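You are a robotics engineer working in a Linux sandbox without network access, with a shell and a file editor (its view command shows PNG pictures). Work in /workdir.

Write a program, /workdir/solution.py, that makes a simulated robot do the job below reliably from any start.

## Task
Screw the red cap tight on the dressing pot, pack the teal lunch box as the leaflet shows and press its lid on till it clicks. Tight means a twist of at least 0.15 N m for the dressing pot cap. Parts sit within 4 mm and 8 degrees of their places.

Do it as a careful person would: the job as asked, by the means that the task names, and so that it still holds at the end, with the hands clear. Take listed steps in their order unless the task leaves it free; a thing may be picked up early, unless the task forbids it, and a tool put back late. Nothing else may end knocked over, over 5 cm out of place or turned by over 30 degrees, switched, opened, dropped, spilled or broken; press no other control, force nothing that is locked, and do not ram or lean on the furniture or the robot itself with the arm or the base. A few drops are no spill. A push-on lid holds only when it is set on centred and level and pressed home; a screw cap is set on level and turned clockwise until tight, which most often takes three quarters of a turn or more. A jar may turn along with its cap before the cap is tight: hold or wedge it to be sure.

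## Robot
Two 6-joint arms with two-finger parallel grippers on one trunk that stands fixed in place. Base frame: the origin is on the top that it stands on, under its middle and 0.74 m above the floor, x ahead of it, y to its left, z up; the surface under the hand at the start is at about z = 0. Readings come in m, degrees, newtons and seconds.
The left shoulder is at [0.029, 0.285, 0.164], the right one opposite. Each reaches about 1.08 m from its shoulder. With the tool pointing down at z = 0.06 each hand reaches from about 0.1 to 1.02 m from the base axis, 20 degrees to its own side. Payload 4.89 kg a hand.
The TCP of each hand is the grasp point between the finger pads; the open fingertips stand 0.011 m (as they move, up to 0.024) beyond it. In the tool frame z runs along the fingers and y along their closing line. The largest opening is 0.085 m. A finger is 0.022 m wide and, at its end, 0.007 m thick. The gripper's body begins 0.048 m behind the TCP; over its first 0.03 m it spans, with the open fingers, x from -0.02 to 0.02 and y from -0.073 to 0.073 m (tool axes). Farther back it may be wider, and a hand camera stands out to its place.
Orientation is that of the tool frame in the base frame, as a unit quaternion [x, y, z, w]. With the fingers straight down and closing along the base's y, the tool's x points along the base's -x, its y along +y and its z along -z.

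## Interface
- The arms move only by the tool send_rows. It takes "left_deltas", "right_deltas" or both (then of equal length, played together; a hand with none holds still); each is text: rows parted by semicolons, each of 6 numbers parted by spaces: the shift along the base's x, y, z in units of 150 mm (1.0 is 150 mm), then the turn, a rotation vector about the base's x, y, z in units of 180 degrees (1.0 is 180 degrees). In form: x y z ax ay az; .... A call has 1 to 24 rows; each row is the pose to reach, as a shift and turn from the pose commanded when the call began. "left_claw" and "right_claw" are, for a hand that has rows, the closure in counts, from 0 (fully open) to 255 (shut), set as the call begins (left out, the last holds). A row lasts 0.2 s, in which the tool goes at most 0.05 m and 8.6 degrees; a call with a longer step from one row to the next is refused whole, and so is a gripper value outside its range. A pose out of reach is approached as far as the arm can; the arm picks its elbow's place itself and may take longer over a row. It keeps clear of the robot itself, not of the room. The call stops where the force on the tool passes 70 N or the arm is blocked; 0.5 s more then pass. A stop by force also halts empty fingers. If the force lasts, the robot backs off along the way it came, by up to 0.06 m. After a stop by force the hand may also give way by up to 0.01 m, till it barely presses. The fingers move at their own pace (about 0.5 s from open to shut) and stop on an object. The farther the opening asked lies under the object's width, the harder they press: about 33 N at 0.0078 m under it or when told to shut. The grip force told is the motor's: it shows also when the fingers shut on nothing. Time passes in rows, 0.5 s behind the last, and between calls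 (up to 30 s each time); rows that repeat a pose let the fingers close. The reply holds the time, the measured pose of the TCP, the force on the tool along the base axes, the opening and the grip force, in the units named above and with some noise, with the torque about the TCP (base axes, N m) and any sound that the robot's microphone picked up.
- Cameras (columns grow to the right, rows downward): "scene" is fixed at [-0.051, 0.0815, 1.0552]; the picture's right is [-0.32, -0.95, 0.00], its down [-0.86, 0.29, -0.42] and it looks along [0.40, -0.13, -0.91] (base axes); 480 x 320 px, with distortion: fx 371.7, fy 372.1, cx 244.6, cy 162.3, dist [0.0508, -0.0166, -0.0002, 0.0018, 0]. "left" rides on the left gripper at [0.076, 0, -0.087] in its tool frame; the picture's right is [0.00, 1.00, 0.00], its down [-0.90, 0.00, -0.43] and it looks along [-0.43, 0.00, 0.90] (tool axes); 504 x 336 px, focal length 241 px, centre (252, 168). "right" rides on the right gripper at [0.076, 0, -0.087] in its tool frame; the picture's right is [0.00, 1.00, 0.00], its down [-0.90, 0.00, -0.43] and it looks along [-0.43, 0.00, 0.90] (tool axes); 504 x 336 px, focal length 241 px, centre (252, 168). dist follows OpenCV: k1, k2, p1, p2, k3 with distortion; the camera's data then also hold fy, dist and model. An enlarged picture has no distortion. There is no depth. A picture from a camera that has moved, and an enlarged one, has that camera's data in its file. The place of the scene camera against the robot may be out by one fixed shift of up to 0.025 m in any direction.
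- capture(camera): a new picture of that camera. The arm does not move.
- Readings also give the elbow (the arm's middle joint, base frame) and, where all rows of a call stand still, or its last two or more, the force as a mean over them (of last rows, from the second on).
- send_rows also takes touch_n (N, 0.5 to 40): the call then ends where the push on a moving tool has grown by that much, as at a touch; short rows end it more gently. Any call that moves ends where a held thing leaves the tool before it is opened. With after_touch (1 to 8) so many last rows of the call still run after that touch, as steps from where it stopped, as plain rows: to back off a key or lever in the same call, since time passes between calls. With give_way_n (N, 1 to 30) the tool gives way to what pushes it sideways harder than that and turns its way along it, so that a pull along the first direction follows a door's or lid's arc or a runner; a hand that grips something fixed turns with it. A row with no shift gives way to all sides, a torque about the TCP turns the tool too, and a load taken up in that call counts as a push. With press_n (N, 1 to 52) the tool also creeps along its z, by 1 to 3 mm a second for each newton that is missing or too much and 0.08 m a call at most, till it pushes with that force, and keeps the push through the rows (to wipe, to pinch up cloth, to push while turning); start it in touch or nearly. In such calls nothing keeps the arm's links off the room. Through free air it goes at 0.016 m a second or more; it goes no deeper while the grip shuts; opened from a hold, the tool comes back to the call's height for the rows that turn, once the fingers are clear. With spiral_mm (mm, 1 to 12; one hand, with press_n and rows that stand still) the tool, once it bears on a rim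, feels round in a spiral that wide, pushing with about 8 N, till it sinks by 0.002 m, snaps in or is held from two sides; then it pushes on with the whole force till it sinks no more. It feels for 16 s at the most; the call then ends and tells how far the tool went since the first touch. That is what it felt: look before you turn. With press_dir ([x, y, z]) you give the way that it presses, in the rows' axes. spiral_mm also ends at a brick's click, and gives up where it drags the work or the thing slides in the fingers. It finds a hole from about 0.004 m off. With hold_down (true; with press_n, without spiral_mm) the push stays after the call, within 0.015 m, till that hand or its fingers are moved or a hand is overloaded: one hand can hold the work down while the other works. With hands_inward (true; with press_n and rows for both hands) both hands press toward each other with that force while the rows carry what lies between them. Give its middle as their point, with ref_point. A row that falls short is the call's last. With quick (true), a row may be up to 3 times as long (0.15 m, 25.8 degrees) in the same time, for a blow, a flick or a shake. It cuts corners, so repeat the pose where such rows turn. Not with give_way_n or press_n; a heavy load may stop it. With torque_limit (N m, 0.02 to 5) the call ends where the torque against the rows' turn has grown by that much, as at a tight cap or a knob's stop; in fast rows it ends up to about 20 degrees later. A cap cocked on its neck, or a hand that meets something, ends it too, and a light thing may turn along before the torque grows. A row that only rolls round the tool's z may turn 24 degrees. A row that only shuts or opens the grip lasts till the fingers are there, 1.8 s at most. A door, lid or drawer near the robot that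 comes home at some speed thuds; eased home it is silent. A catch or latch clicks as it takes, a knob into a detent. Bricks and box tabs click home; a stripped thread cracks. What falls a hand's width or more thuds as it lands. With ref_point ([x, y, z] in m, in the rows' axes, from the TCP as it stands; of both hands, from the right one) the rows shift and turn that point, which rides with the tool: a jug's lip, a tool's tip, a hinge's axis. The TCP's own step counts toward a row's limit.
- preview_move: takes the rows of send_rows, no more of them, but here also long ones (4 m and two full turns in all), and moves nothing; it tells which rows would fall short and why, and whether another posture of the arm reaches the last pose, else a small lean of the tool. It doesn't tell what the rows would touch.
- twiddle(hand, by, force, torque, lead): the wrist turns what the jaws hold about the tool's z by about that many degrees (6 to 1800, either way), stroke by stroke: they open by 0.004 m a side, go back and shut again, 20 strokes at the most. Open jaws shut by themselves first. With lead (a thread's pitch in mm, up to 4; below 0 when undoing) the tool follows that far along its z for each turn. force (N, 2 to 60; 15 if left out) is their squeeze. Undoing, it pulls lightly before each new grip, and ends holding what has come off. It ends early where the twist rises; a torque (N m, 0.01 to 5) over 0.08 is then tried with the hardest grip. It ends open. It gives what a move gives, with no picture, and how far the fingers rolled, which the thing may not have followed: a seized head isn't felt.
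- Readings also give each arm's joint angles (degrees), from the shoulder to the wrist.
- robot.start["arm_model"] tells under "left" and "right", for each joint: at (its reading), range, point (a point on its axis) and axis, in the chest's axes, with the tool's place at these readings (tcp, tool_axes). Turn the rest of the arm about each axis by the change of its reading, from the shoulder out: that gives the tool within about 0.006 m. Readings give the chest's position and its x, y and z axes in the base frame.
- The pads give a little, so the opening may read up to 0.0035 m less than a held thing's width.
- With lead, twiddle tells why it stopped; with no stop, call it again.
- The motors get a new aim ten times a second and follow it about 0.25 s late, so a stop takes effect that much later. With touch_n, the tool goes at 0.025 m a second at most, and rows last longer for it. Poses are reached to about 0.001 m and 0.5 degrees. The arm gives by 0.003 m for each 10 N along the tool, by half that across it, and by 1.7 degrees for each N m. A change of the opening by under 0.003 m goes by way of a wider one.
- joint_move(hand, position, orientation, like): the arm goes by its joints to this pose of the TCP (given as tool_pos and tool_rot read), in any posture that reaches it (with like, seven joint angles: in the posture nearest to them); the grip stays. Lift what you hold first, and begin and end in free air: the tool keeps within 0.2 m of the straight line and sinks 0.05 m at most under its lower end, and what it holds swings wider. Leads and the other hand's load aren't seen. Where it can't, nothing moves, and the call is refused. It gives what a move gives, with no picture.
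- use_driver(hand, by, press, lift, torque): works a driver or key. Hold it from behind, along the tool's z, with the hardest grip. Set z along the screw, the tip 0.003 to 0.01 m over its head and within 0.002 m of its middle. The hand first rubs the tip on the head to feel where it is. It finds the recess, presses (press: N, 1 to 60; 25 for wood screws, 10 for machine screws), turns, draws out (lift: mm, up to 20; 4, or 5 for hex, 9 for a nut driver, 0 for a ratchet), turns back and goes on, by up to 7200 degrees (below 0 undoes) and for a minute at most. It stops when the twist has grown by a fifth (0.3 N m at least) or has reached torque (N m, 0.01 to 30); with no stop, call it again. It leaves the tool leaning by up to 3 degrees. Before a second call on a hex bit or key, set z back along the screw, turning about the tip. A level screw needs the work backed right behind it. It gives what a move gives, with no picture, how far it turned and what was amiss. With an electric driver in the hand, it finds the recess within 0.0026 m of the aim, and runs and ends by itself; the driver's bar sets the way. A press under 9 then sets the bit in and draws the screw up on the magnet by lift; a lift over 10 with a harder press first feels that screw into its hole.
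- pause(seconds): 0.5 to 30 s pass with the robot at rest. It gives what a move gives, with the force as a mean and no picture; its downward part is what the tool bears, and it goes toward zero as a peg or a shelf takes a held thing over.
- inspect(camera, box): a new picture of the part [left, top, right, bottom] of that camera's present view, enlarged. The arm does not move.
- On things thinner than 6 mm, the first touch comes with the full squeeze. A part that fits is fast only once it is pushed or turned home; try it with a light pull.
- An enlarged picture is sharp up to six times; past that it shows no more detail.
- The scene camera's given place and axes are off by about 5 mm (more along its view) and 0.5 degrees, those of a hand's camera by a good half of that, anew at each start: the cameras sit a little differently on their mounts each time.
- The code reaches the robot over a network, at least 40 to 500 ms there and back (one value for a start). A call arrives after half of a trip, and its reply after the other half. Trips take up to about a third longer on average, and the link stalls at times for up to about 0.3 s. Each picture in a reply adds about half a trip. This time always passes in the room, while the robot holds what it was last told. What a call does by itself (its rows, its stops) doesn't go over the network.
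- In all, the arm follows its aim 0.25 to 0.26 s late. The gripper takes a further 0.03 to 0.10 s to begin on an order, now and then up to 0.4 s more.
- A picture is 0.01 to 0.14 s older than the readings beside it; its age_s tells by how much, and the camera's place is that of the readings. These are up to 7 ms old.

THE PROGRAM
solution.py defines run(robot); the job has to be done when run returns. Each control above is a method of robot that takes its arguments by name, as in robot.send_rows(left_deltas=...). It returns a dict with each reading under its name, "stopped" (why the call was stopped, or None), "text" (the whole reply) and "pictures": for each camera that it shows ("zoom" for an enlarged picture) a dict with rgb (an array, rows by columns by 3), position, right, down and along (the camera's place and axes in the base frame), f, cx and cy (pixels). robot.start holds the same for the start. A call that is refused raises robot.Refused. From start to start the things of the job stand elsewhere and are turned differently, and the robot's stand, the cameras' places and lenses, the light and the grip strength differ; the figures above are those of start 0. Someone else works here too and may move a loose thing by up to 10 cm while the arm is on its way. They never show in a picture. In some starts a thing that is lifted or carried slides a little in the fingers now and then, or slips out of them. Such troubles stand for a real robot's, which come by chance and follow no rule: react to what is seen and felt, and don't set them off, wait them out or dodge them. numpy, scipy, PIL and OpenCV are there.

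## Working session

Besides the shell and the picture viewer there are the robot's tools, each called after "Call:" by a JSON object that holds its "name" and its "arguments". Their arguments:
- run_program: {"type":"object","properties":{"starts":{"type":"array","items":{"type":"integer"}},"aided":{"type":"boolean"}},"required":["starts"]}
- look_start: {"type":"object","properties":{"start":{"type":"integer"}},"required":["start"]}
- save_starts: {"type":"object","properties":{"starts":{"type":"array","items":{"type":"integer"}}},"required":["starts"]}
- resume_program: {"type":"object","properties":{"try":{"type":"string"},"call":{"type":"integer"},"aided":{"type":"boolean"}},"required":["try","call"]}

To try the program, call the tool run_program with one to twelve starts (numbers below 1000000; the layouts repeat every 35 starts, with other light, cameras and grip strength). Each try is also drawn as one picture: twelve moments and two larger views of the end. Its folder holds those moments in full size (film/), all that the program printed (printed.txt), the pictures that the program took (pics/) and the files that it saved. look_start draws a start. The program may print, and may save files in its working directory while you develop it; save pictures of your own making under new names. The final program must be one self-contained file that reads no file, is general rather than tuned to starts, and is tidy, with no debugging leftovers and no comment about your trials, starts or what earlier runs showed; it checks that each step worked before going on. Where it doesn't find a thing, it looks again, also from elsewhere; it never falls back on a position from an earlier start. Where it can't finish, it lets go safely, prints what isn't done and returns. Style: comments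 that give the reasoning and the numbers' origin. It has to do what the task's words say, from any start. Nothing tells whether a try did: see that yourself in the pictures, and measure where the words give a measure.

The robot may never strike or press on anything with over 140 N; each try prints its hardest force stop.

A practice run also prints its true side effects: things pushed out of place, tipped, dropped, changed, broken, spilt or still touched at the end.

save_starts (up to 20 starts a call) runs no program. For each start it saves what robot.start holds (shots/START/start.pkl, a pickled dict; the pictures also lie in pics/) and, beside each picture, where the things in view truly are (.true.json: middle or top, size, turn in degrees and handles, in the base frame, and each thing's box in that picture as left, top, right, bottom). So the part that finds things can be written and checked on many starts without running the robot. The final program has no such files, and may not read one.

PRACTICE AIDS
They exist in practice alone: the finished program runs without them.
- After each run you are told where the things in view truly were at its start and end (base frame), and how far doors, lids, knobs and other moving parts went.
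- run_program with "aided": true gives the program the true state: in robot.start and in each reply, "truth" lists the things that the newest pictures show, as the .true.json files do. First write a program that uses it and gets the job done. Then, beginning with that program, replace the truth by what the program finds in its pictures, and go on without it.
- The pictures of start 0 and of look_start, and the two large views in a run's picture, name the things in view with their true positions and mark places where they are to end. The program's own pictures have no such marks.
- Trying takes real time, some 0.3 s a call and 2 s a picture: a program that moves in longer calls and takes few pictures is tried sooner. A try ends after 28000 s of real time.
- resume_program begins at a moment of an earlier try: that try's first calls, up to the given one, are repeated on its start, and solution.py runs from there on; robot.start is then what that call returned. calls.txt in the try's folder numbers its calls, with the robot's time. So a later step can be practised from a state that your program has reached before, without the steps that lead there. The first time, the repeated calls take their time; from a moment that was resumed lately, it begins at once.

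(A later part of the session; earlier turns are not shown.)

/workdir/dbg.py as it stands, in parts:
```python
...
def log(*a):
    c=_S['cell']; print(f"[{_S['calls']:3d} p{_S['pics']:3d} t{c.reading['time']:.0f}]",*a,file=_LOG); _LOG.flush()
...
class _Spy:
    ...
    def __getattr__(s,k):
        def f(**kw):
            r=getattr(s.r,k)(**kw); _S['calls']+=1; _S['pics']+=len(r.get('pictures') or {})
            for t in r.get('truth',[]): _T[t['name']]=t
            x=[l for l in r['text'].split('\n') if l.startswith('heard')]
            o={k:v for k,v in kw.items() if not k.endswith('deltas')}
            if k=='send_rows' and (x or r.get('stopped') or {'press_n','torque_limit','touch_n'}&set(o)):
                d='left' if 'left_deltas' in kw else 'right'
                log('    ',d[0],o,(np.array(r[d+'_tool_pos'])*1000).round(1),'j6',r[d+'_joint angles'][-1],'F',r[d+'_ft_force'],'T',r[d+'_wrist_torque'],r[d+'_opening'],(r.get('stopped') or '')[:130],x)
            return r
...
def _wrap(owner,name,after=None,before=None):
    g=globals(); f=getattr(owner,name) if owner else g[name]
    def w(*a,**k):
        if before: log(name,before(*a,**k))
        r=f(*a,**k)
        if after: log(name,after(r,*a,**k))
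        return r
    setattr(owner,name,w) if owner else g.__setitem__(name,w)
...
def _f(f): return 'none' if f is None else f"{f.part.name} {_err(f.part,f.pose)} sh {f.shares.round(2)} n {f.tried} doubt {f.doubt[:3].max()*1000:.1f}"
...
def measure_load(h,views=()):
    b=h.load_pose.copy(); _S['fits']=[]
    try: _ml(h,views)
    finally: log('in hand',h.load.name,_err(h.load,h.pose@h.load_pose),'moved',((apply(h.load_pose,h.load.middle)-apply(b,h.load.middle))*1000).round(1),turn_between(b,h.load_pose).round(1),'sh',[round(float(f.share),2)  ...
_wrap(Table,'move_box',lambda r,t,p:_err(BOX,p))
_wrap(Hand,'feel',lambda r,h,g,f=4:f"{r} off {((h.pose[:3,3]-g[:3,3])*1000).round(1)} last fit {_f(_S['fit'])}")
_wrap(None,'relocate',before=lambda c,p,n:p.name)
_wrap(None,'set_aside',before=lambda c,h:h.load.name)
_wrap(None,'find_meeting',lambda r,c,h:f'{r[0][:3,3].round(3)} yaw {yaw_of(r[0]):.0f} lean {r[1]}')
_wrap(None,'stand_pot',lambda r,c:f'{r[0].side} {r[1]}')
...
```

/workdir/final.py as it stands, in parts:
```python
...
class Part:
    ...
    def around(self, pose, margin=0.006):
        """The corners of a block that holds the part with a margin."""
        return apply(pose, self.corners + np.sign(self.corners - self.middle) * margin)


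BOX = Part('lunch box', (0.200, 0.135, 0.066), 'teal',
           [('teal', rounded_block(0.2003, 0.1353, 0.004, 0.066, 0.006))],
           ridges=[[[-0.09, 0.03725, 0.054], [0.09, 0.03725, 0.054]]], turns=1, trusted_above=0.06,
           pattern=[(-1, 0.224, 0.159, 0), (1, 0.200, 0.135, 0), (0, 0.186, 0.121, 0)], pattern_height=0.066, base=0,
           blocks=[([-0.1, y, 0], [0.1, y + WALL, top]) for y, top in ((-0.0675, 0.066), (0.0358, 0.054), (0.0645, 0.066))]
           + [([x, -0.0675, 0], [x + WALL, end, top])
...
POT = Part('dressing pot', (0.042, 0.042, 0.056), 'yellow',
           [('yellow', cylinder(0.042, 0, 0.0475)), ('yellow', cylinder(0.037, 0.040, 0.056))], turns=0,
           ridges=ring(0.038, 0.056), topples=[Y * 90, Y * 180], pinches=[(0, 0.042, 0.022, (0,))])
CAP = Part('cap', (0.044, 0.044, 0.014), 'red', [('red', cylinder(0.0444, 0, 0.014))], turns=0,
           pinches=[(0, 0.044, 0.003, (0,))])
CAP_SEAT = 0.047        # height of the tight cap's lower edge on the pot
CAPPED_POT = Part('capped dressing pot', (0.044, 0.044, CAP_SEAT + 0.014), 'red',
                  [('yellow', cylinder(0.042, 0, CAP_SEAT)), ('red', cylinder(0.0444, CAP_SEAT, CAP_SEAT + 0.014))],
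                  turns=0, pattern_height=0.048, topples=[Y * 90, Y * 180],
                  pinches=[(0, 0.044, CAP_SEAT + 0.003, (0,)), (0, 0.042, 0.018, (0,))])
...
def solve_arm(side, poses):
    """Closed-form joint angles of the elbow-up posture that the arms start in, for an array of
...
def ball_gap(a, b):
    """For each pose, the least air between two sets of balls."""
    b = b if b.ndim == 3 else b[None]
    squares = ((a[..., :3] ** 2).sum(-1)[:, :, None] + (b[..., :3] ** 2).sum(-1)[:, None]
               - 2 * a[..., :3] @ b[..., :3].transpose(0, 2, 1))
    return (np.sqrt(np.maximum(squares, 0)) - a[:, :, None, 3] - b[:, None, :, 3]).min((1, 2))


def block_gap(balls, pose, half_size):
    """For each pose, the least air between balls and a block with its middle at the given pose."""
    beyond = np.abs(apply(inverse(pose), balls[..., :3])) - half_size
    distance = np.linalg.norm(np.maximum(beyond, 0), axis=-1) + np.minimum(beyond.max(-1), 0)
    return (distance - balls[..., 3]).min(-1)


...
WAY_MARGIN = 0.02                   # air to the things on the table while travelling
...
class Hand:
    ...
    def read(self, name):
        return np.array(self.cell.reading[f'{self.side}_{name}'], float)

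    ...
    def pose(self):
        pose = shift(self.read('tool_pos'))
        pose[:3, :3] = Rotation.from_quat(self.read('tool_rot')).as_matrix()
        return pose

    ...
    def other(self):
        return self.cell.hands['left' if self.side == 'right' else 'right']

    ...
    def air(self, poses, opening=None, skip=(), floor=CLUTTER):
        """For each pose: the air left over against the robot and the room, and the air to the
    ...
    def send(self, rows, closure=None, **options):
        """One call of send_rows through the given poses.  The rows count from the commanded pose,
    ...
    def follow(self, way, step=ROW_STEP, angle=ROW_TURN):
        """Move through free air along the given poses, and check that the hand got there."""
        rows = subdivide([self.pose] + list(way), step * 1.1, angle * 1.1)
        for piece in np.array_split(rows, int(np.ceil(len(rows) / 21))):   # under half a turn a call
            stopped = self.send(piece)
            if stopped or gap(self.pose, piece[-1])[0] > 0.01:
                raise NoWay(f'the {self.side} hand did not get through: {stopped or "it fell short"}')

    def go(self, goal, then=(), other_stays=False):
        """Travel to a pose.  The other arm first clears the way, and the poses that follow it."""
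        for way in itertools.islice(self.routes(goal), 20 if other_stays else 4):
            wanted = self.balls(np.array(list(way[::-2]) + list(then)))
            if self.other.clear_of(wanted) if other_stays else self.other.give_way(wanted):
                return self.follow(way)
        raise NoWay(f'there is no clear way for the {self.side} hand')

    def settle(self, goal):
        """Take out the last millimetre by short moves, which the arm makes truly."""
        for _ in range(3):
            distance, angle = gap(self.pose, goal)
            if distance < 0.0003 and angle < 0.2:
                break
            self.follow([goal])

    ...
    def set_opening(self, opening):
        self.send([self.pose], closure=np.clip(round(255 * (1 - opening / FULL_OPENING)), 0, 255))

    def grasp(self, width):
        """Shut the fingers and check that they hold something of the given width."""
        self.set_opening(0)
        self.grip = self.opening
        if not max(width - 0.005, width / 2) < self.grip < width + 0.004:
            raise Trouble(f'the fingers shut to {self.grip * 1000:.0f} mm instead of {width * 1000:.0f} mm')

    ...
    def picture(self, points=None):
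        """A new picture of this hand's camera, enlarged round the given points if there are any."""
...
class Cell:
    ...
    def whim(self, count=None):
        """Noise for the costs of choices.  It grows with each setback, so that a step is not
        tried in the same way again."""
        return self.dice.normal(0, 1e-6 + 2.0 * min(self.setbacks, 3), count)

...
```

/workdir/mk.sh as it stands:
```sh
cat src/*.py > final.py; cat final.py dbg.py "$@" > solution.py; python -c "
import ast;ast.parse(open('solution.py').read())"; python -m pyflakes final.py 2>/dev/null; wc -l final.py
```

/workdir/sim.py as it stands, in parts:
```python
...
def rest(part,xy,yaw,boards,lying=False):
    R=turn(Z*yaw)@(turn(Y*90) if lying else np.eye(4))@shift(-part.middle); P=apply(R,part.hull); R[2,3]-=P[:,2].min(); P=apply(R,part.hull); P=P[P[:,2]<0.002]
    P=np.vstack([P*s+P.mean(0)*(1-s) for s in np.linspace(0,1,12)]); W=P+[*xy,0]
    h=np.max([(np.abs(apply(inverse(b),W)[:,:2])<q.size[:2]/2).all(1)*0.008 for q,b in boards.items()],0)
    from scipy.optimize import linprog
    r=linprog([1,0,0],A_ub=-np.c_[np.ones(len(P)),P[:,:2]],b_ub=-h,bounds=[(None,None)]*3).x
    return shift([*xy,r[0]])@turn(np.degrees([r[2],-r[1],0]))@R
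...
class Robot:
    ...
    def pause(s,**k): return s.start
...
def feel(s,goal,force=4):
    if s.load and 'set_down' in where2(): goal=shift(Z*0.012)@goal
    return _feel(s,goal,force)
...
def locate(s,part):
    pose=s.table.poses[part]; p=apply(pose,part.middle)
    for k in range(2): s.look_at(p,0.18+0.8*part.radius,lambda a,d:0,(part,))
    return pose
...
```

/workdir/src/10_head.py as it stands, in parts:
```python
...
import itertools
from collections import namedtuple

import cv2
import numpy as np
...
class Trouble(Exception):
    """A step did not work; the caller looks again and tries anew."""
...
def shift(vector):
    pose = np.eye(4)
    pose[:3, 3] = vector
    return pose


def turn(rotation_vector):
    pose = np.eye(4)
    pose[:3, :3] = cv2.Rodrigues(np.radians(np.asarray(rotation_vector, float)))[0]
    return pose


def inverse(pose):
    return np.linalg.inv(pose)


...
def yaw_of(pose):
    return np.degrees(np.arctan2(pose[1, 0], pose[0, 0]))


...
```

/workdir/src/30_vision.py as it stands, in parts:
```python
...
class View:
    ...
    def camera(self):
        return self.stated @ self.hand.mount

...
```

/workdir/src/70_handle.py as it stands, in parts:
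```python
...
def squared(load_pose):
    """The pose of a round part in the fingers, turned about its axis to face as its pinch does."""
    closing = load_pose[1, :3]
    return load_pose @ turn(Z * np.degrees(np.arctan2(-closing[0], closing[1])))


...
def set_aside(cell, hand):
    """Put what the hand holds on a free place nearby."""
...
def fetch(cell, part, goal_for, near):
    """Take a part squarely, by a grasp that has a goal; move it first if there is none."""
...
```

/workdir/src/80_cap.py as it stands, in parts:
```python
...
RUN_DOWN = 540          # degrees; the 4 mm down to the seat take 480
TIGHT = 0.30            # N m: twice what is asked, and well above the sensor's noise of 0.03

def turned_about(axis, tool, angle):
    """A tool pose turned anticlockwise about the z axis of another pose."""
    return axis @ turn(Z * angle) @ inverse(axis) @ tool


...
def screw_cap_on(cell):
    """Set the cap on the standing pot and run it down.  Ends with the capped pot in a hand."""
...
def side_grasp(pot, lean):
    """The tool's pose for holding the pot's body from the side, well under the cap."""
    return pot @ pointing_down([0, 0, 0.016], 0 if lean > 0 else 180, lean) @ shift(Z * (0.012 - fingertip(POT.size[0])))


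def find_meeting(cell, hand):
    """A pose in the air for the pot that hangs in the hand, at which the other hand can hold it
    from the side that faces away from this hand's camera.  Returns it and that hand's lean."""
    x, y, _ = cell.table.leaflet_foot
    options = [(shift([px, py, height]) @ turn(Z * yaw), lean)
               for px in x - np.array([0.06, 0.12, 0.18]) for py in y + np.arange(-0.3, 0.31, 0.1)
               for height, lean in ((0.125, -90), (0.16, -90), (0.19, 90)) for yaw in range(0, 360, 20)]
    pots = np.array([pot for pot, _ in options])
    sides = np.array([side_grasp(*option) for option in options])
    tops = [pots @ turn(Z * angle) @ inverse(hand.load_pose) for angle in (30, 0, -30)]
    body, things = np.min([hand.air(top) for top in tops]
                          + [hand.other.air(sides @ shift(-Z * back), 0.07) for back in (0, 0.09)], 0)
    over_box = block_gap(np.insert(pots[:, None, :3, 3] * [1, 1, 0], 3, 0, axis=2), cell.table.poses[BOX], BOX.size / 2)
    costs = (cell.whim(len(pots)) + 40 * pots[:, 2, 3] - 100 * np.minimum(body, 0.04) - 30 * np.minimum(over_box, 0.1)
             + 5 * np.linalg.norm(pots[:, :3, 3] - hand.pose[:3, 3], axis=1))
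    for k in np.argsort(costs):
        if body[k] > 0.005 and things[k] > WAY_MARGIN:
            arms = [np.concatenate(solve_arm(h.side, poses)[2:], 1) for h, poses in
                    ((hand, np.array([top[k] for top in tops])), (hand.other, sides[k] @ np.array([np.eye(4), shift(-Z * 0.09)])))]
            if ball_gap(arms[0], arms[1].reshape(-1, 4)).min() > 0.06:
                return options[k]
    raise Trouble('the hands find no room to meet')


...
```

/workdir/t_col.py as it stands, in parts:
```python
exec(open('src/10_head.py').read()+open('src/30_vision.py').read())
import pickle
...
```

```bash
cd /workdir && python - <<'E'
s=open('src/80_cap.py').read()
a=s.index("def find_meeting(")
s=s[:a]+'''def bring_hands_together(cell, hand):
    """Hold the pot that hangs in the hand up in the air, with the other hand open and level before
    it, on the side that faces away from this hand's camera.  Returns that hand's lean."""
    x, y, _ = cell.table.leaflet_foot
    options = [(shift([px, py, height]) @ turn(Z * yaw), lean)
               for px in x - np.array([0.06, 0.12, 0.18]) for py in y + np.arange(-0.3, 0.31, 0.1)
               for height, lean in ((0.125, -90), (0.16, -90), (0.19, 90)) for yaw in range(0, 360, 20)]
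    pots = np.array([pot for pot, _ in options])
    tops = np.array([pots @ turn(Z * angle) @ inverse(hand.load_pose) for angle in (0, 30, -30)])
    sides = np.array([[side_grasp(*option) @ shift(-Z * back) for option in options] for back in (WAITING, 0)])
    body, things = np.min([hand.air(top) for top in tops] + [hand.other.air(side, 0.07) for side in sides], 0)
    over_box = block_gap(np.insert(pots[:, None, :3, 3] * [1, 1, 0], 3, 0, axis=2), cell.table.poses[BOX], BOX.size / 2)
    costs = (cell.whim(len(pots)) + 40 * pots[:, 2, 3] - 100 * np.minimum(body, 0.04) - 30 * np.minimum(over_box, 0.1)
             + 5 * np.linalg.norm(pots[:, :3, 3] - hand.pose[:3, 3], axis=1))

    def roomy(k):
        arms = [np.concatenate(solve_arm(h.side, poses[:, k])[2:], 1) for h, poses in ((hand, tops), (hand.other, sides))]
        return body[k] > 0.005 and things[k] > WAY_MARGIN and ball_gap(arms[0], arms[1].reshape(-1, 4)).min() > 0.06

    hand.other.set_opening(0.07)
    for k in itertools.islice(filter(roomy, np.argsort(costs)), 6):
        with suppress(NoWay):
            hand.other.go(sides[0, k])
            hand.go(tops[0, k], other_stays=True)
            return options[k][1]
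    raise Trouble('the hands find no room to meet')


def tighten_cap(cell, hand):
    """Twist the cap tight while the other hand holds the pot; on the table the pot would turn along."""
    holder = hand.other
    hand.load_pose = squared(hand.load_pose)
    lean = bring_hands_together(cell, hand)
    with suppress(Trouble):     # in full sun the pot is burnt out to white; the open fingers have play
        measure_load(hand, [holder.picture(CAPPED_POT.around(hand.pose @ hand.load_pose, 0.015))])
    pot = hand.pose @ squared(hand.load_pose)
    hold = side_grasp(pot, lean)
    hand.follow([turned_about(pot, hand.pose, 30)])
    start = hand.pose
    try:
        holder.settle(hold @ shift(-Z * 0.05))
        if holder.feel(hold):
            raise Trouble('the holding hand did not get round the pot')
        holder.settle(hold)
        holder.grasp(POT.size[0])
        for _ in range(14):
            if hand.send([turned_about(pot, hand.pose, -2.5 * (k + 1)) for k in range(24)], torque_limit=TIGHT):
                break
            hand.set_opening(0.056)
            hand.follow([start])
            hand.grasp(CAP.size[0])
        else:
            raise Trouble('the cap does not come tight')
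        cell.robot.pause(seconds=0.5)
    finally:
        if hand.load and holder.opening < 0.02:     # the thread had not taken, and only the cap came up
            hand.load, hand.load_pose = CAP, hand.load_pose @ shift(Z * CAP_SEAT)
        holder.set_opening(0.07)
        holder.follow([hold @ shift(-Z * WAITING)], step=0.02)
    set_aside(cell, hand)


def cap_pot(cell):
    if CAPPED_POT in cell.table.poses:
        cell.locate(CAPPED_POT)
        hand = fetch(cell, CAPPED_POT, lambda plan: (0, None), cell.table.poses[CAPPED_POT][:3, 3]).hand
    else:
        hand = screw_cap_on(cell)
    tighten_cap(cell, hand)


'''
s=s.replace("TIGHT = 0.30 ","WAITING = 0.09          # how far back the holding hand waits\nTIGHT = 0.30 ")
open('src/80_cap.py','w').write(s)
s=open('src/10_head.py').read()
s=s.replace("from collections import namedtuple\n","from collections import namedtuple\nfrom contextlib import suppress\n")
open('src/10_head.py','w').write(s)
s=open('dbg.py').read()
s=s.replace("""_wrap(None,'find_meeting',lambda r,c,h:f'{r[0][:3,3].round(3)} yaw {yaw_of(r[0]):.0f} lean {r[1]}')""","""_wrap(None,'bring_hands_together',lambda r,c,h:f'{h.pose[:3,3].round(3)} yaw {yaw_of(h.pose):.0f} lean {r}')""")
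s=s.replace("if k=='send_rows' and (x or","if k=='pause': log('    pause',[r[d+q] for d in('left','right') for q in('_ft_force','_wrist_torque')])\n            if k=='send_rows' and (x or")
s=s.replace("""{'press_n','torque_limit','touch_n'}&set(o)""","""{'press_n','torque_limit'}&set(o)""")
s=s.replace("""(r.get('stopped') or '')[:130]""","""(r.get('stopped') or '').replace('the force on the tool changed by as much as was asked; the commanded pose now lies','TOUCH')[11:90]""")
s=s.replace("""_wrap(Hand,'feel',lambda r,h,g,f=4:f"{r} off {((h.pose[:3,3]-g[:3,3])*1000).round(1)} last fit {_f(_S['fit'])}")""","""_wrap(Hand,'feel',lambda r,h,g,f=4:f"{r} off {((h.pose[:3,3]-g[:3,3])*1000).round(1)}"+(f" last fit {_f(_S['fit'])}" if _S['fit'].part is not h.load else ''))""")
open('dbg.py','w').write(s)
E
export OMP_NUM_THREADS=1 OPENBLAS_NUM_THREADS=1; timeout 560 python sim.py 0 25 > v/a.txt & timeout 560 python sim.py 25 50 > v/b.txt; wait; cat v/a.txt v/b.txt; sh mk.sh
```

```text
25 FAIL 825s cpu 121 ['1x reloc cap', '24x reloc chickpea tub', '6x !the chickpea tub cannot be taken squarely. @pack>fetch_for_box>fetch', '1x Not done: pack the chickpea tub, pack the fork, press the lid on.']
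27 FAIL 910s cpu 114 ['1x reloc cap', '24x reloc fork', '6x !the fork cannot be taken squarely. @pack>fetch_for_box>fetch', '1x Not done: pack the fork, press the lid on.']
1728 final.pyTraceback (most recent call last):
  File "/workdir/sim.py", line 87, in <module>
    ev,t,cpu=one(seed); good='packed and shut' in ev[-1]; ok+=good; n+=1
             ~~~^^^^^^
  File "/workdir/sim.py", line 81, in one
    try: run(r)
         ~~~^^^
  File "<string>", line 1723, in run
  File "<string>", line 1711, in persist
  File "/workdir/sim.py", line 74, in explore
    def explore(c): r.cell=c; c.table.poses=layout(seed); globals()['CELL_']=c
                                            ~~~~~~^^^^^^
  File "/workdir/sim.py", line 27, in layout
    T=rest(p,(u(a,b),u(c,d)),u(0,360),B,p in(POT,) and u()<0.2 or p is CHICKPEAS and u()<0.1)
  File "/workdir/sim.py", line 10, in rest
    return shift([*xy,r[0]])@turn(np.degrees([r[2],-r[1],0]))@R
                      ~^^^
TypeError: 'NoneType' object is not subscriptable
Traceback (most recent call last):
  File "/workdir/sim.py", line 87, in <module>
    ev,t,cpu=one(seed); good='packed and shut' in ev[-1]; ok+=good; n+=1
             ~~~^^^^^^
  File "/workdir/sim.py", line 81, in one
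    try: run(r)
         ~~~^^^
  File "<string>", line 1723, in run
  File "<string>", line 1711, in persist
  File "/workdir/sim.py", line 74, in explore
    def explore(c): r.cell=c; c.table.poses=layout(seed); globals()['CELL_']=c
                                            ~~~~~~^^^^^^
  File "/workdir/sim.py", line 27, in layout
    T=rest(p,(u(a,b),u(c,d)),u(0,360),B,p in(POT,) and u()<0.2 or p is CHICKPEAS and u()<0.1)
  File "/workdir/sim.py", line 10, in rest
    return shift([*xy,r[0]])@turn(np.degrees([r[2],-r[1],0]))@R
                      ~^^^
TypeError: 'NoneType' object is not subscriptable
```

```bash
cd /workdir && sed -i 's/P=P\[P\[:,2\]<0.002\]/P=P[P[:,2]<0.004]/' sim.py && export OMP_NUM_THREADS=1 OPENBLAS_NUM_THREADS=1; (nohup python sim.py 0 80 > v/a.txt 2>&1 &)
```

```text
(no output)
```

Call:
{"name": "run_program", "arguments": {"starts": [3,4,5,10,0,2], "aided": true}}

```text
start 3: the program ran to its end; ended at 1047 s after 626 calls; force stops 0; side effects: none; picture: runs/020_start3/film.png
truly, at the start (base frame, m): teal lunch box middle [0.189, 0.054, 0.033], turned 175.0 degrees; ice brick middle [0.053, 0.219, 0.008], turned -104.0 degrees; salad tub middle [0.401, 0.348, 0.028], turned -9.0 degrees; chickpea tub middle [0.059, -0.295, 0.028], turned 7.0 degrees; dressing pot middle [0.134, -0.156, 0.028], turned -34.0 degrees; lunch fork middle [0.286, 0.316, 0.02], turned -90.0 degrees; dressing pot cap middle [0.1, -0.072, 0.007], turned -86.0 degrees; lunch box lid middle [0.35, -0.228, 0.026], turned -92.0 degrees; white lunch box board middle [0.31, 0.316, 0.008], turned -90.0 degrees; lunch box leaflet middle [0.567, 0.029, 0.133], turned -90.0 degrees; grey lunch box board middle [0.31, -0.227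, 0.004], turned -92.0 degrees
truly, at the end (base frame, m): teal lunch box middle [0.233, -0.007, 0.033], turned 175.0 degrees; salad tub middle [0.265, 0.006, 0.04], turned 175.0 degrees; chickpea tub middle [0.172, 0.04, 0.032], turned 175.0 degrees; dressing pot middle [0.166, -0.012, 0.032], turned -140.0 degrees; lunch fork middle [0.236, 0.045, 0.064], turned -9.0 degrees; dressing pot cap middle [0.166, -0.012, 0.058], turned -48.0 degrees; lunch box lid middle [0.35, -0.228, 0.026], turned -92.0 degrees; white lunch box board middle [0.31, 0.316, 0.008], turned -90.0 degrees; grey lunch box board middle [0.31, -0.227, 0.004], turned -92.0 degrees; lunch box leaflet middle [0.567, 0.029, 0.133], turned -90.0 degrees
Setback: the ice brick does not go into its cell.
Setback: the ice brick does not go into its cell.
Setback: there is no clear way for the right hand.
Setback: the chickpea tub does not lie in the fingers as it should.
Setback: the chickpea tub does not lie in the fingers as it should.
Setback: the fork does not sit in its place.
Setback: the fingers shut to 17 mm instead of 12 mm.
Setback: the fingers shut to 18 mm instead of 12 mm.
Setback: the fingers shut to 0 mm instead of 12 mm.
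Setback: the fingers shut to 0 mm instead of 12 mm.
Setback: the fingers shut to 0 mm instead of 12 mm.
Not done: pack the fork, press the lid on.
real 1900 cpu 105 calls 626 pics 212

start 4: the program ran to its end; ended at 730 s after 477 calls; force stops 0; side effects: none; picture: runs/020_start4/film.png
truly, at the start (base frame, m): teal lunch box middle [0.183, -0.012, 0.033], turned -9.0 degrees; ice brick middle [0.096, 0.162, 0.008], turned 12.0 degrees; salad tub middle [0.381, 0.145, 0.028], turned 96.0 degrees; chickpea tub middle [0.408, -0.044, 0.028], turned -118.0 degrees; dressing pot middle [0.006, -0.256, 0.028], turned 148.0 degrees; lunch fork middle [0.282, 0.2, 0.02], turned -90.0 degrees; dressing pot cap middle [0.228, -0.338, 0.015], turned 63.0 degrees; lunch box lid middle [0.344, -0.337, 0.026], turned -91.0 degrees; lunch box leaflet middle [0.573, -0.072, 0.133], turned -90.0 degrees; grey lunch box board middle [0.304, -0.336, 0.004], turned -91.0 degrees; white lunch box board middle [0.306, 0.2, 0.008], turned -90.0 degrees
truly, at the end (base frame, m): teal lunch box middle [0.183, -0.012, 0.033], turned -9.0 degrees; ice brick middle [0.096, 0.162, 0.008], turned 12.0 degrees; salad tub middle [0.381, 0.145, 0.028], turned 96.0 degrees; chickpea tub middle [0.408, -0.044, 0.028], turned -118.0 degrees; dressing pot middle [0.123, -0.195, 0.022], turned 59.0 degrees; lunch fork middle [0.282, 0.2, 0.02], turned -90.0 degrees; dressing pot cap middle [0.149, -0.211, 0.022], turned -122.0 degrees; lunch box lid middle [0.344, -0.337, 0.026], turned -91.0 degrees; grey lunch box board middle [0.304, -0.336, 0.004], turned -91.0 degrees; lunch box leaflet middle [0.573, -0.072, 0.133], turned -90.0 degrees
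Setback: no camera can get a view of the place.
Setback: the pot has moved.
Setback: the pot has moved.
Setback: the dressing pot is nowhere to be seen.
Setback: the dressing pot is nowhere to be seen.
Setback: no hand can take the dressing pot where it lies.
Setback: the dressing pot does not lie in the fingers as it should.
Not done: screw the cap tight, pack the ice brick, pack the salad tub, pack the capped dressing pot, pack the chickpea tub, pack the fork, press the lid on.
real 1325 cpu 156 calls 477 pics 231

start 5: the program ran to its end; ended at 616 s after 386 calls; force stops 0; side effects: none; picture: runs/020_start5/film.png
truly, at the start (base frame, m): teal lunch box middle [0.352, 0.004, 0.033], turned 16.0 degrees; ice brick middle [0.231, 0.183, 0.016], turned -70.0 degrees; salad tub middle [0.417, 0.349, 0.028], turned 158.0 degrees; chickpea tub middle [0.109, 0.02, 0.028], turned 20.0 degrees; dressing pot middle [0.164, -0.157, 0.028], turned -27.0 degrees; lunch fork middle [0.306, 0.251, 0.02], turned -89.0 degrees; dressing pot cap middle [0.104, -0.289, 0.007], turned -158.0 degrees; lunch box lid middle [0.367, -0.249, 0.026], turned -108.0 degrees; lunch box leaflet middle [0.607, 0.012, 0.133], turned -88.0 degrees; grey lunch box board middle [0.356, -0.269, 0.004], turned -89.0 degrees; white lunch box board middle [0.33, 0.251, 0.008], turned -89.0 degrees
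truly, at the end (base frame, m): teal lunch box middle [0.352, 0.005, 0.033], turned 16.0 degrees; salad tub middle [0.325, -0.017, 0.04], turned 17.0 degrees; chickpea tub middle [0.426, -0.014, 0.032], turned -163.0 degrees; dressing pot middle [0.413, 0.034, 0.032], turned 28.0 degrees; lunch fork middle [0.336, 0.053, 0.05], turned 17.0 degrees; dressing pot cap middle [0.413, 0.034, 0.058], turned 7.0 degrees; lunch box lid middle [0.352, 0.005, 0.074], turned 16.0 degrees; lunch box leaflet middle [0.607, 0.012, 0.133], turned -88.0 degrees; white lunch box board middle [0.33, 0.251, 0.008], turned -89.0 degrees; grey lunch box board middle [0.356, -0.269, 0.004], turned -89.0 degrees
Setback: the cap slipped out of the fingers.
The lunch box is packed and shut.
real 1106 cpu 68 calls 386 pics 124

start 10: the program ran to its end; ended at 528 s after 339 calls; force stops 0; side effects: none; picture: runs/020_start10/film.png
truly, at the start (base frame, m): teal lunch box middle [0.37, 0.07, 0.033], turned -13.0 degrees; ice brick middle [0.161, 0.244, 0.013], turned 41.0 degrees; salad tub middle [0.42, 0.365, 0.028], turned 94.0 degrees; chickpea tub middle [0.138, 0.095, 0.028], turned 124.0 degrees; lunch fork middle [0.306, 0.299, 0.02], turned -100.0 degrees; dressing pot cap middle [0.225, -0.35, 0.007], turned 61.0 degrees; lunch box lid middle [0.371, -0.206, 0.026], turned 176.0 degrees; lunch box leaflet middle [0.609, 0.046, 0.133], turned -89.0 degrees; white lunch box board middle [0.329, 0.295, 0.008], turned -100.0 degrees; grey lunch box board middle [0.356, -0.165, 0.004], turned -90.0 degrees
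truly, at the end (base frame, m): teal lunch box middle [0.369, 0.069, 0.033], turned -12.0 degrees; salad tub middle [0.335, 0.063, 0.04], turned 167.0 degrees; chickpea tub middle [0.427, 0.016, 0.032], turned 168.0 degrees; dressing pot middle [0.436, 0.066, 0.032], turned 77.0 degrees; lunch fork middle [0.38, 0.12, 0.05], turned -13.0 degrees; dressing pot cap middle [0.436, 0.066, 0.058], turned 135.0 degrees; lunch box lid middle [0.369, 0.069, 0.074], turned 167.0 degrees; lunch box leaflet middle [0.609, 0.046, 0.133], turned -89.0 degrees; white lunch box board middle [0.329, 0.295, 0.008], turned -100.0 degrees; grey lunch box board middle [0.356, -0.165, 0.004], turned -90.0 degrees
Setback: the lid has moved.
The lunch box is packed and shut.
real 1002 cpu 54 calls 339 pics 112

start 0: the program ran to its end; ended at 412 s after 200 calls; force stops 0; side effects: none; picture: runs/020_start0/film.png
truly, at the start (base frame, m): teal lunch box middle [0.278, 0.027, 0.033], turned -94.0 degrees; ice brick middle [0.169, 0.275, 0.015], turned 69.0 degrees; salad tub middle [0.454, 0.272, 0.026], turned 2.0 degrees; chickpea tub middle [0.218, -0.131, 0.034], turned 109.0 degrees; dressing pot middle [0.128, -0.235, 0.021], turned -86.0 degrees; lunch fork middle [0.282, 0.25, 0.02], turned -90.0 degrees; lunch box lid middle [0.371, -0.367, 0.024], turned 177.0 degrees; lunch box leaflet middle [0.559, -0.015, 0.133], turned -93.0 degrees; white lunch box board middle [0.306, 0.25, 0.008], turned -90.0 degrees; grey lunch box board middle [0.306, -0.265, 0.004], turned -90.0 degrees
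truly, at the end (base frame, m): teal lunch box middle [0.278, 0.027, 0.033], turned -94.0 degrees; ice brick middle [0.169, 0.211, 0.015], turned 69.0 degrees; salad tub middle [0.46, 0.26, 0.026], turned 0.0 degrees; chickpea tub middle [0.218, -0.131, 0.034], turned 109.0 degrees; dressing pot middle [0.341, -0.208, 0.036], turned 147.0 degrees; lunch fork middle [0.282, 0.25, 0.02], turned -90.0 degrees; dressing pot cap middle [0.073, -0.337, 0.007], turned -85.0 degrees; lunch box lid middle [0.371, -0.367, 0.024], turned 177.0 degrees; grey lunch box board middle [0.306, -0.265, 0.004], turned -90.0 degrees; lunch box leaflet middle [0.559, -0.015, 0.133], turned -93.0 degrees; white lunch box board middle [0.306, 0.25, 0.008], turned -90.0 degrees
Setback: the dressing pot has moved.
Setback: the dressing pot has moved.
Setback: the fingers shut to 0 mm instead of 44 mm.
Setback: no hand can take the cap where it lies.
Setback: no camera can get a view of the place.
Setback: no camera can get a view of the place.
Not done: screw the cap tight, pack the ice brick, pack the salad tub, pack the capped dressing pot, pack the chickpea tub, pack the fork, press the lid on.
real 734 cpu 68 calls 200 pics 89

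start 2: the program ran to its end; ended at 580 s after 378 calls; force stops 0; side effects: none; picture: runs/020_start2/film.png
truly, at the start (base frame, m): teal lunch box middle [0.372, 0.114, 0.033], turned -87.0 degrees; ice brick middle [0.21, 0.325, 0.014], turned -179.0 degrees; salad tub middle [0.463, 0.439, 0.028], turned -179.0 degrees; chickpea tub middle [0.195, 0.053, 0.028], turned 59.0 degrees; dressing pot middle [0.208, -0.237, 0.032], turned 171.0 degrees; lunch fork middle [0.33, 0.363, 0.02], turned -89.0 degrees; dressing pot cap middle [0.211, -0.08, 0.012], turned 180.0 degrees; lunch box lid middle [0.384, -0.123, 0.026], turned 87.0 degrees; lunch box leaflet middle [0.606, 0.082, 0.133], turned -88.0 degrees; white lunch box board middle [0.354, 0.364, 0.008], turned -89.0 degrees; grey lunch box board middle [0.356, -0.165, 0.004], turned -90.0 degrees
truly, at the end (base frame, m): teal lunch box middle [0.372, 0.115, 0.033], turned -87.0 degrees; salad tub middle [0.355, 0.145, 0.04], turned -87.0 degrees; chickpea tub middle [0.338, 0.047, 0.032], turned -87.0 degrees; dressing pot middle [0.388, 0.049, 0.032], turned -79.0 degrees; lunch fork middle [0.424, 0.114, 0.055], turned -87.0 degrees; dressing pot cap middle [0.388, 0.049, 0.058], turned -35.0 degrees; lunch box lid middle [0.384, -0.123, 0.026], turned 87.0 degrees; lunch box leaflet middle [0.606, 0.082, 0.133], turned -88.0 degrees; grey lunch box board middle [0.356, -0.165, 0.004], turned -90.0 degrees; white lunch box board middle [0.354, 0.364, 0.008], turned -89.0 degrees
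Setback: the ice brick does not sit in its place.
Setback: the ice brick does not sit in its place.
Setback: the fork does not sit in its place.
Setback: no hand can take the fork where it lies.
Setback: no hand can take the fork where it lies.
Setback: no hand can take the fork where it lies.
Setback: no hand can take the fork where it lies.
Setback: no hand can take the fork where it lies.
Not done: pack the fork, press the lid on.
real 1111 cpu 67 calls 378 pics 139
```

```bash
cd /workdir; cat > lg.sh <<'E'
# lg.sh run from to
sed -n "$2,$3p" runs/$1/log.txt | sed -E 's/^\[ *([0-9]+) p *([0-9]+) t[0-9]+\]/\1\/\2/; s/ +/ /g; s/\[ /[/g; s/ \]/]/g; s/\. / /g; s/\.\]/]/g; s/ doubt [0-9.]+//g; s/ dyaw -?0\.0//; s/examine /ex /; s/dressing //; s/lunch //' | cut -c1-${4:-190}
E
sh lg.sh 020_start5 10 200; cat v/a.txt
```

```text
78/46 ex pot at [165 -157 28] err [0.7 0.3 -0] tilt 0.0/0 sh [0.92 0.75] n [166 159]
78/46 stand_pot right (np.int64(50), 160)
84/50 ex cap at [104 -289 7] err [0.4 0.1 -0] tilt 0.0/0 sh [0.99 1] n [114 112]
84/50 relocate cap
84/50 pick cap right cost -1.2 lean 30 open 0.068 tool yaw -90 goal [0.36 -0.45 0]
91/51 feel False off [0.8 1.1 0.3] last fit cap at [104 -289 7] err [0.3 0.2 0] tilt 0.0/0 sh [1] n [120]
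93/51 pick grip 0.0441 20.2
96/51 r {} [472.2 -468 114.9] j6 -156.6 F [0.1, 0.3, -0.3] T [0.02, 0.02, 0.03] 0.0 row 14 (right hand): the held thing left the tool; the commanded pose is now th []
96/51 PRINT Setback: the cap slipped out of the fingers.
103/55 ex pot at [164 -157 28] err [0.3 0.4 0] tilt 0.0/0 sh [0.96 0.92] n [160 168]
103/55 stand_pot right (np.int64(50), 160)
109/59 ex cap at [473 -479 7] err [-0.5 0.5 -0] tilt 0.0/0 sh [0.99 1] n [112 105]
109/59 pick cap right cost -7.7 lean 0 open 0.068 tool yaw -61 goal [0.164 -0.157 0]
116/60 feel False off [0.3 0.5 0.3] last fit cap at [473 -479 7] err [-0.1 0.5 0] tilt 0.0/0 sh [0.98] n [120]
118/60 pick grip 0.0444 19.7
120/61 in hand cap at [164 -158 118] err [-0.1 0.1 -0.1] tilt 2.2/0 moved [0.2 0.2 -6.3] [0 -2.4 0] sh [0.91] [89]
125/62 r {'touch_n': 4} [164.6 -155 73.1] j6 -9.6 F [0.0, -0.4, 1.1] T [-0.05, -0.02, 0.0] 0.0436 row 7 (right hand): TOUCH on the row's line, as far along as the tool got []
125/62 feel True off [-0.1 1 7.1] last fit pot at [164 -156 28] err [0.3 0.9 0] tilt 0.0/0 sh [0.96] n [110]
128/63 in hand cap at [164 -156 116] err [0.2 0.3 0.5] tilt 0.5/3 moved [-0.1 0.1 -4.1] [0 0.5 0] sh [0.9] [84]
133/64 r {'touch_n': 4} [165.2 -157 66.7] j6 -10.3 F [-0.2, -0.7, 0.6] T [-0.03, -0.03, -0.03] 0.0436 row 7 (right hand): TOUCH on the row's line, as far along as the tool got []
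133/64 feel True off [0.6 -0.7 4.9] last fit pot at [164 -156 28] err [0.3 2 -1] tilt 0.0/2 sh [0.96] n [109]
134/64 r {'press_n': 12} [162.4 -156 64.8] j6 149.6 F [-0.3, -2.2, 9.2] T [0.0, 0.09, 0.0] 0.0436 []
139/64 r {'press_n': 12} [165.9 -155.1 73.4] j6 149.6 F [-2.0, 0.1, 12.2] T [0.01, 0.04, -0.04] 0.0442 []
144/64 r {'press_n': 12} [166.2 -155.9 70.1] j6 150.0 F [1.6, 1.9, 10.9] T [-0.01, -0.08, 0.04] 0.044 []
149/64 r {'press_n': 12} [165 -156 70.7] j6 50.3 F [0.4, -0.6, 10.8] T [-0.07, -0.01, 0.02] 0.044 []
157/64 bring_hands_together [0.396 0.011 0.263] yaw -120 lean 90
159/66 in hand capped pot at [396 11 218] err [0.6 0.9 0.2] tilt 0.5/0 moved [0 0.2 -0.2] [-0 0.4 -0] sh [0.87] [100 113]
164/66 feel False off [-1.4 0.1 -1] last fit capped pot at [396 11 218] err [-0.4 0.9 0.2] tilt 0.5/0 sh [0.91 0.84] n [100 113]
169/66 r {'torque_limit': 0.3} [394.9 10.6 262.6] j6 -26.0 F [0.0, -0.1, -0.7] T [-0.02, 0.04, -0.11] 0.0444 row 12 (right hand): the torque grew by the amount asked; the commanded pose is [
170/66 pause [[-0.4, 0.3, -0.2], [0.02, -0.01, 0.28], [0.1, 0.1, -0.6], [0.0, 0.0, -0.25]]
172/66 set_aside capped pot
173/67 in hand capped pot at [394 10 219] err [-0.5 0.3 0.5] tilt 0.6/0 moved [0.6 0.2 -0.7] [-0 -1 0] sh [0.8] [106]
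178/67 r {'touch_n': 4} [200.9 -131 72.5] j6 68.5 F [-0.3, 0.4, 0.9] T [0.01, -0.02, 0.0] 0.0444 row 22 (right hand): TOUCH on the row's line, as far along as the tool got []
178/67 feel True off [0.2 -0.5 12.6]
187/71 ex ice brick at [231 184 16] err [0.1 0.5 -0] tilt 0.0/0 dyaw -0.2 sh [0.96 1] n [120 120]
187/71 pick ice brick left cost -8.6 lean 0 open 0.079 tool yaw -70 goal [0.325 -0.019 0.004]
194/72 feel False off [-0.2 0.1 -0.2] last fit ice brick at [231 182 16] err [0.1 -0.8 -0] tilt 0.0/0 dyaw -0.1 sh [0.88] n [120]
196/72 pick grip 0.0552 19.6
198/73 in hand ice brick at [327 -20 96] err [-0.3 0.1 0.3] tilt 0.2/0 dyaw 0.3 moved [1.3 0.4 -1] [-0.1 0.3 -0.1] sh [0.97] [103]
199/74 move_box at [352 4 33] err [-0.2 -0.2 -0] tilt 0.0/0 dyaw 0.6
202/74 feel False off [-0.1 -0 1.4] last fit box at [352 4 33] err [-0.2 -0.2 -0] tilt 0.0/0 dyaw 0.6 sh [0.77] n [79]
209/76 move_box at [352 4 33] err [-0.3 0.1 -0] tilt 0.0/0 dyaw 0.3
209/76 look_into_box ice brick at [325 -20 10] err [0.2 -0.7 -1.8] tilt 5.3/0 dyaw 0.4 sh [0.73 0.59] n [73 75] misfit [2 5.3]
215/80 ex salad tub at [417 349 28] err [-0.1 0.2 0] tilt 0.0/0 dyaw 0.7 sh [1 0.98] n [119 119]
215/80 pick salad tub left cost -8.3 lean 0 open 0.028 tool yaw 69 goal [0.325 -0.019 0.02]
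221/81 feel False off [0.2 0.6 1.2] last fit salad tub at [416 348 28] err [-0.7 -0.6 0] tilt 0.0/0 dyaw 0.5 sh [0.94] n [101]
223/81 pick grip 0.0037 16.8
226/82 in hand salad tub at [326 -17 108] err [-0.2 1.6 2.2] tilt 0.2/0 dyaw 0.4 moved [0.4 0.5 0.9] [-0.3 0.1 -0] sh [0.88] [81]
227/83 move_box at [353 5 33] err [0.6 1.1 -0] tilt 0.0/0 dyaw 0.5
231/83 l {'touch_n': 4} [325.4 -18.5 73.2] j6 -29.8 F [-0.5, 0.3, -0.2] T [0.01, -0.03, -0.01] 0.0037 row 13 (left hand): TOUCH on the row's line, as far along as the tool got []
231/83 feel True off [-0.5 0.2 1.7] last fit box at [353 5 33] err [0.6 1.1 -0] tilt 0.0/0 dyaw 0.5 sh [0.85] n [123]
238/85 move_box at [352 5 33] err [0.3 0.5 0] tilt 0.0/0 dyaw 0.4
238/85 look_into_box salad tub at [326 -18 41] err [1.1 0.4 0.8] tilt 0.2/0 dyaw -0.2 sh [0.84 1] n [119 119] misfit [1.1 0.5]
244/89 ex capped pot at [200 -131 28] err [0.4 0.4 -0] tilt 0.0/0 sh [0.93 0.86] n [117 111]
244/89 pick capped pot right cost -8.6 lean 0 open 0.068 tool yaw 140 goal [0.413 0.034 0.004]
251/90 feel False off [-0.3 -0.1 -0.8] last fit capped pot at [200 -131 28] err [-0.4 0.4 0] tilt 0.0/0 sh [0.91] n [128]
253/90 pick grip 0.0435 19.6
255/91 in hand capped pot at [416 36 116] err [0.6 -0.3 1.7] tilt 1.1/0 moved [1.7 0.5 -1.6] [-0.1 -1.2 -0] sh [0.74, 0.75, 0.79] [103]
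256/92 move_box at [351 3 33] err [-1 -0.9 0] tilt 0.0/0 dyaw 0.2
260/92 feel False off [-0.3 0 1.2] last fit box at [351 3 33] err [0 -0.9 0] tilt 0.0/0 dyaw 0.2 sh [0.71] n [68]
268/94 move_box at [351 4 33] err [0.2 -0.5 0] tilt 0.0/0 dyaw 0.6
268/94 look_into_box capped pot at [412 33 33] err [0.2 0.4 0.8] tilt 0.4/0 sh [0.61 0.61] n [49 33] misfit [0.9 0.4]
275/98 ex chickpea tub at [109 21 28] err [-0.3 0.7 -0] tilt 0.0/0 dyaw -0.2 sh [0.7 0.8] n [172 164]
275/98 relocate chickpea tub
275/98 pick chickpea tub left cost -2.9 lean 15 open 0.070 tool yaw -160 goal [0.18 -0.13 0]
283/99 feel False off [-0.1 0.7 -0.4] last fit chickpea tub at [109 20 28] err [0 0.3 -0] tilt 0.0/0 dyaw 0.2 sh [0.82] n [172]
285/99 pick grip 0.0462 19.4
290/100 in hand chickpea tub at [181 -130 115] err [0.1 0.4 0.7] tilt 0.3/0 dyaw 0.6 moved [-0.1 0 -0.6] [0.1 0.3 0] sh [0.57, 0.57, 0.58, 0.46, 0.56, 0.48] [147]
294/100 l {'touch_n': 4} [179.7 -134.5 69.8] j6 157.2 F [-0.2, 0.0, 0.5] T [-0.01, 0.03, 0.03] 0.0462 row 22 (left hand): TOUCH on the row's line, as far along as the tool got []
294/100 feel True off [-0.5 -0.4 12.5]
303/104 ex chickpea tub at [181 -130 28] err [0.6 0.5 0] tilt 0.0/0 dyaw 0.3 sh [0.93 0.57] n [172 172]
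303/104 pick chickpea tub right cost -8.7 lean 0 open 0.070 tool yaw 89 goal [0.426 -0.016 0.004]
310/105 feel False off [-0.2 -0.4 -0.6] last fit chickpea tub at [180 -129 28] err [-0.4 0.5 0] tilt 0.0/0 dyaw 0.6 sh [0.81] n [172]
312/105 pick grip 0.0455 20.1
314/106 in hand chickpea tub at [429 -14 122] err [0.2 0.9 0.4] tilt 0.6/0 dyaw -0.6 moved [-0.4 0.3 -7] [-0.1 0.8 -0] sh [0.75, 0.76, 0.75, 0.76, 0.76, 0.6] [139]
315/107 move_box at [351 4 33] err [0.2 -0.1 0] tilt 0.0/0 dyaw 0.8
319/107 feel False off [-0.5 0.9 0.3] last fit box at [351 4 33] err [0.2 -0.1 0] tilt 0.0/0 dyaw 0.8 sh [0.84] n [82]
326/109 move_box at [351 4 33] err [-0.2 -0.1 0] tilt 0.0/0 dyaw 0.5
326/109 look_into_box chickpea tub at [425 -15 31] err [-1 -0.5 -1.1] tilt 2.0/0 dyaw -0.2 sh [0.97 0.94] n [92 108] misfit [1.6 2]
332/113 ex fork at [306 251 20] err [-0.2 -0.1 0] tilt 0.0/0 dyaw 0.3 sh [0.94 0.85] n [179 138]
332/113 pick fork left cost -8.9 lean 0 open 0.036 tool yaw 91 goal [0.336 0.053 0.046]
339/114 feel False off [0.5 0.3 -0.9] last fit fork at [306 251 20] err [0.4 -0.4 -0] tilt 0.0/0 dyaw 0.4 sh [0.83] n [132]
341/114 pick grip 0.0118 20.0
344/115 in hand fork at [336 53 95] err [1.4 0.3 1.8] tilt 0.3/0 dyaw 0.4 moved [0.9 0.2 -2.3] [-0 0.5 -0] sh [0.71, 0.71, 0.73, 0.76, 0.73, 0.73] [105]
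345/116 move_box at [352 3 33] err [0.6 -1.3 0] tilt 0.0/0 dyaw 0.8
349/116 feel False off [-0.7 -0.2 -0.5] last fit box at [352 3 33] err [0.6 -1.3 0] tilt 0.0/0 dyaw 0.8 sh [0.73] n [73]
357/118 move_box at [352 4 33] err [0.5 -0.2 0] tilt 0.0/0 dyaw 0.4
357/118 look_into_box fork at [336 52 50] err [0.7 0.1 -0.4] tilt 1.2/0 dyaw 0.4 sh [0.9 0.65] n [101 81] misfit [1.8 1.6]
363/122 ex lid at [367 -249 26] err [-0.1 0.1 -0] tilt 0.0/0 dyaw 0.4 sh [0.79 0.82] n [151 160]
363/122 pick lid right cost -8.4 lean 0 open 0.040 tool yaw 72 goal [0.352 0.004 0.056]
371/123 feel False off [-1 -0.3 0.5] last fit lid at [367 -249 26] err [-0.5 0.2 0] tilt 0.0/0 dyaw 0.5 sh [0.99] n [154]
373/123 pick grip 0.0159 20.2
375/124 in hand lid at [349 4 107] err [-0.7 -0.2 1] tilt 0.4/0 dyaw 0.5 moved [-0.1 0.1 -0.5] [0 0.1 -0] sh [0.86] [102]
379/124 r {'touch_n': 4} [352 4.9 100.6] j6 -155.9 F [-0.7, -0.6, -0.1] T [-0.05, 0.01, 0.04] 0.0159 row 5 (right hand): TOUCH on the row's line, as far along as the tool got []
379/124 feel True off [-0.2 0.7 4.9]
380/124 r {'press_n': 15} [352.2 5 99.2] j6 -155.8 F [-3.2, -2.9, 15.3] T [-0.06, 0.04, -0.02] 0.0159 []
381/124 r {'press_n': 25} [352.2 5.1 97.6] j6 -155.9 F [-5.5, -4.4, 23.7] T [-0.09, 0.13, -0.05] 0.0159 ['heard: snap']
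386/124 PRINT The box is packed and shut.
7 FAIL 244s cpu 150 ['4x !there is no clear way for the right hand. @cap_pot>tighten_cap>set_aside>go', '5x !there is no clear way for the right hand. @recover>set_aside>go', '1x Not done: screw the cap tight, pack the ice brick, pack the salad tub, pack the capped dressing pot, pack the chickpea tub, pack t']
12 FAIL 141s cpu 10 ['1x reloc dressing pot', '6x reloc ice brick', '6x !no hand can take the ice brick where it lies. @pack>fetch_for_box>fetch>relocate>relocate', '1x Not done: pack the ice brick, pack the salad tub, pack the capped dressing pot, pack the chickpea tub, pack the fork, press the li']
17 ok 350s cpu 28 ['1x reloc dressing pot', '2x reloc cap', '1x !there is no clear way for the right hand. @cap_pot>screw_cap_on>fetch>relocate>relocate>pick>go']
20 FAIL 872s cpu 94 ['24x reloc chickpea tub', '6x !the chickpea tub cannot be taken squarely. @pack>fetch_for_box>fetch', '1x Not done: pack the chickpea tub, pack the fork, press the lid on.']
25 FAIL 825s cpu 97 ['1x reloc cap', '24x reloc chickpea tub', '6x !the chickpea tub cannot be taken squarely. @pack>fetch_for_box>fetch', '1x Not done: pack the chickpea tub, pack the fork, press the lid on.']
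27 FAIL 910s cpu 105 ['1x reloc cap', '24x reloc fork', '6x !the fork cannot be taken squarely. @pack>fetch_for_box>fetch', '1x Not done: pack the fork, press the lid on.']
29 FAIL 22s cpu 4 ['6x reloc dressing pot', '6x !no hand can take the dressing pot where it lies. @cap_pot>screw_cap_on>stand_pot>relocate>relocate', '1x Not done: screw the cap tight, pack the ice brick, pack the salad tub, pack the capped dressing pot, pack the chickpea tub, pack t']
34 ok 328s cpu 17 ['1x reloc cap', '1x !there is no clear way for the right hand. @cap_pot>screw_cap_on>fetch>relocate>relocate>go']
35 FAIL 930s cpu 80 ['24x reloc salad tub', '6x !the salad tub cannot be taken squarely. @pack>fetch_for_box>fetch', '1x Not done: pack the salad tub, pack the capped dressing pot, pack the chickpea tub, pack the fork, press the lid on.']
42 ok 603s cpu 58 ['12x reloc cap', '3x !the cap cannot be taken squarely. @cap_pot>screw_cap_on>fetch']
44 ok 311s cpu 22 ['2x !there is no clear way for the right hand. @pack>fetch_for_box>fetch>pick>go']
54 FAIL 16s cpu 9 ['1x reloc dressing pot', '1x !there is no clear way for the right hand. @cap_pot>screw_cap_on>stand_pot>relocate>relocate>go', '11x !there is no clear way for the right hand. @recover>set_aside>go', '1x Not done: screw the cap tight, pack the ice brick, pack the salad tub, pack the capped dressing pot, pack the chickpea tub, pack t']
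56 ok 434s cpu 31 ['7x reloc chickpea tub', '1x !the chickpea tub cannot be taken squarely. @pack>fetch_for_box>fetch']
59 ok 397s cpu 20 ['3x reloc dressing pot', '1x !there is no clear way for the right hand. @cap_pot>screw_cap_on>stand_pot>relocate>relocate>go', '3x !there is no clear way for the right hand. @recover>set_aside>go']
64 ok 416s cpu 57 ['2x reloc dressing pot', '1x reloc cap', '1x !there is no clear way for the right hand. @cap_pot>tighten_cap>set_aside>go', '2x !there is no clear way for the right hand. @recover>set_aside>go']
68 FAIL 729s cpu 86 ['1x reloc cap', '20x reloc chickpea tub', '4x !the chickpea tub cannot be taken squarely. @pack>fetch_for_box>fetch', '1x !there is no clear way for the right hand. @pack>fetch_for_box>fetch>relocate>relocate>go', '1x !there is no clear way for the right hand. @recover>set_aside>go', '1x Not done: pack the chickpea tub, pack the fork, press the lid on.']
70 ok 349s cpu 20 ['1x reloc cap', '1x reloc chickpea tub', '1x !there is no clear way for the right hand. @pack>fetch_for_box>fetch>relocate>relocate>go']
79 ok 323s cpu 18 ['1x reloc cap', '1x !there is no clear way for the right hand. @cap_pot>screw_cap_on>fetch>relocate>relocate>go', '2x !there is no clear way for the right hand. @recover>set_aside>go']
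71 of 80
```

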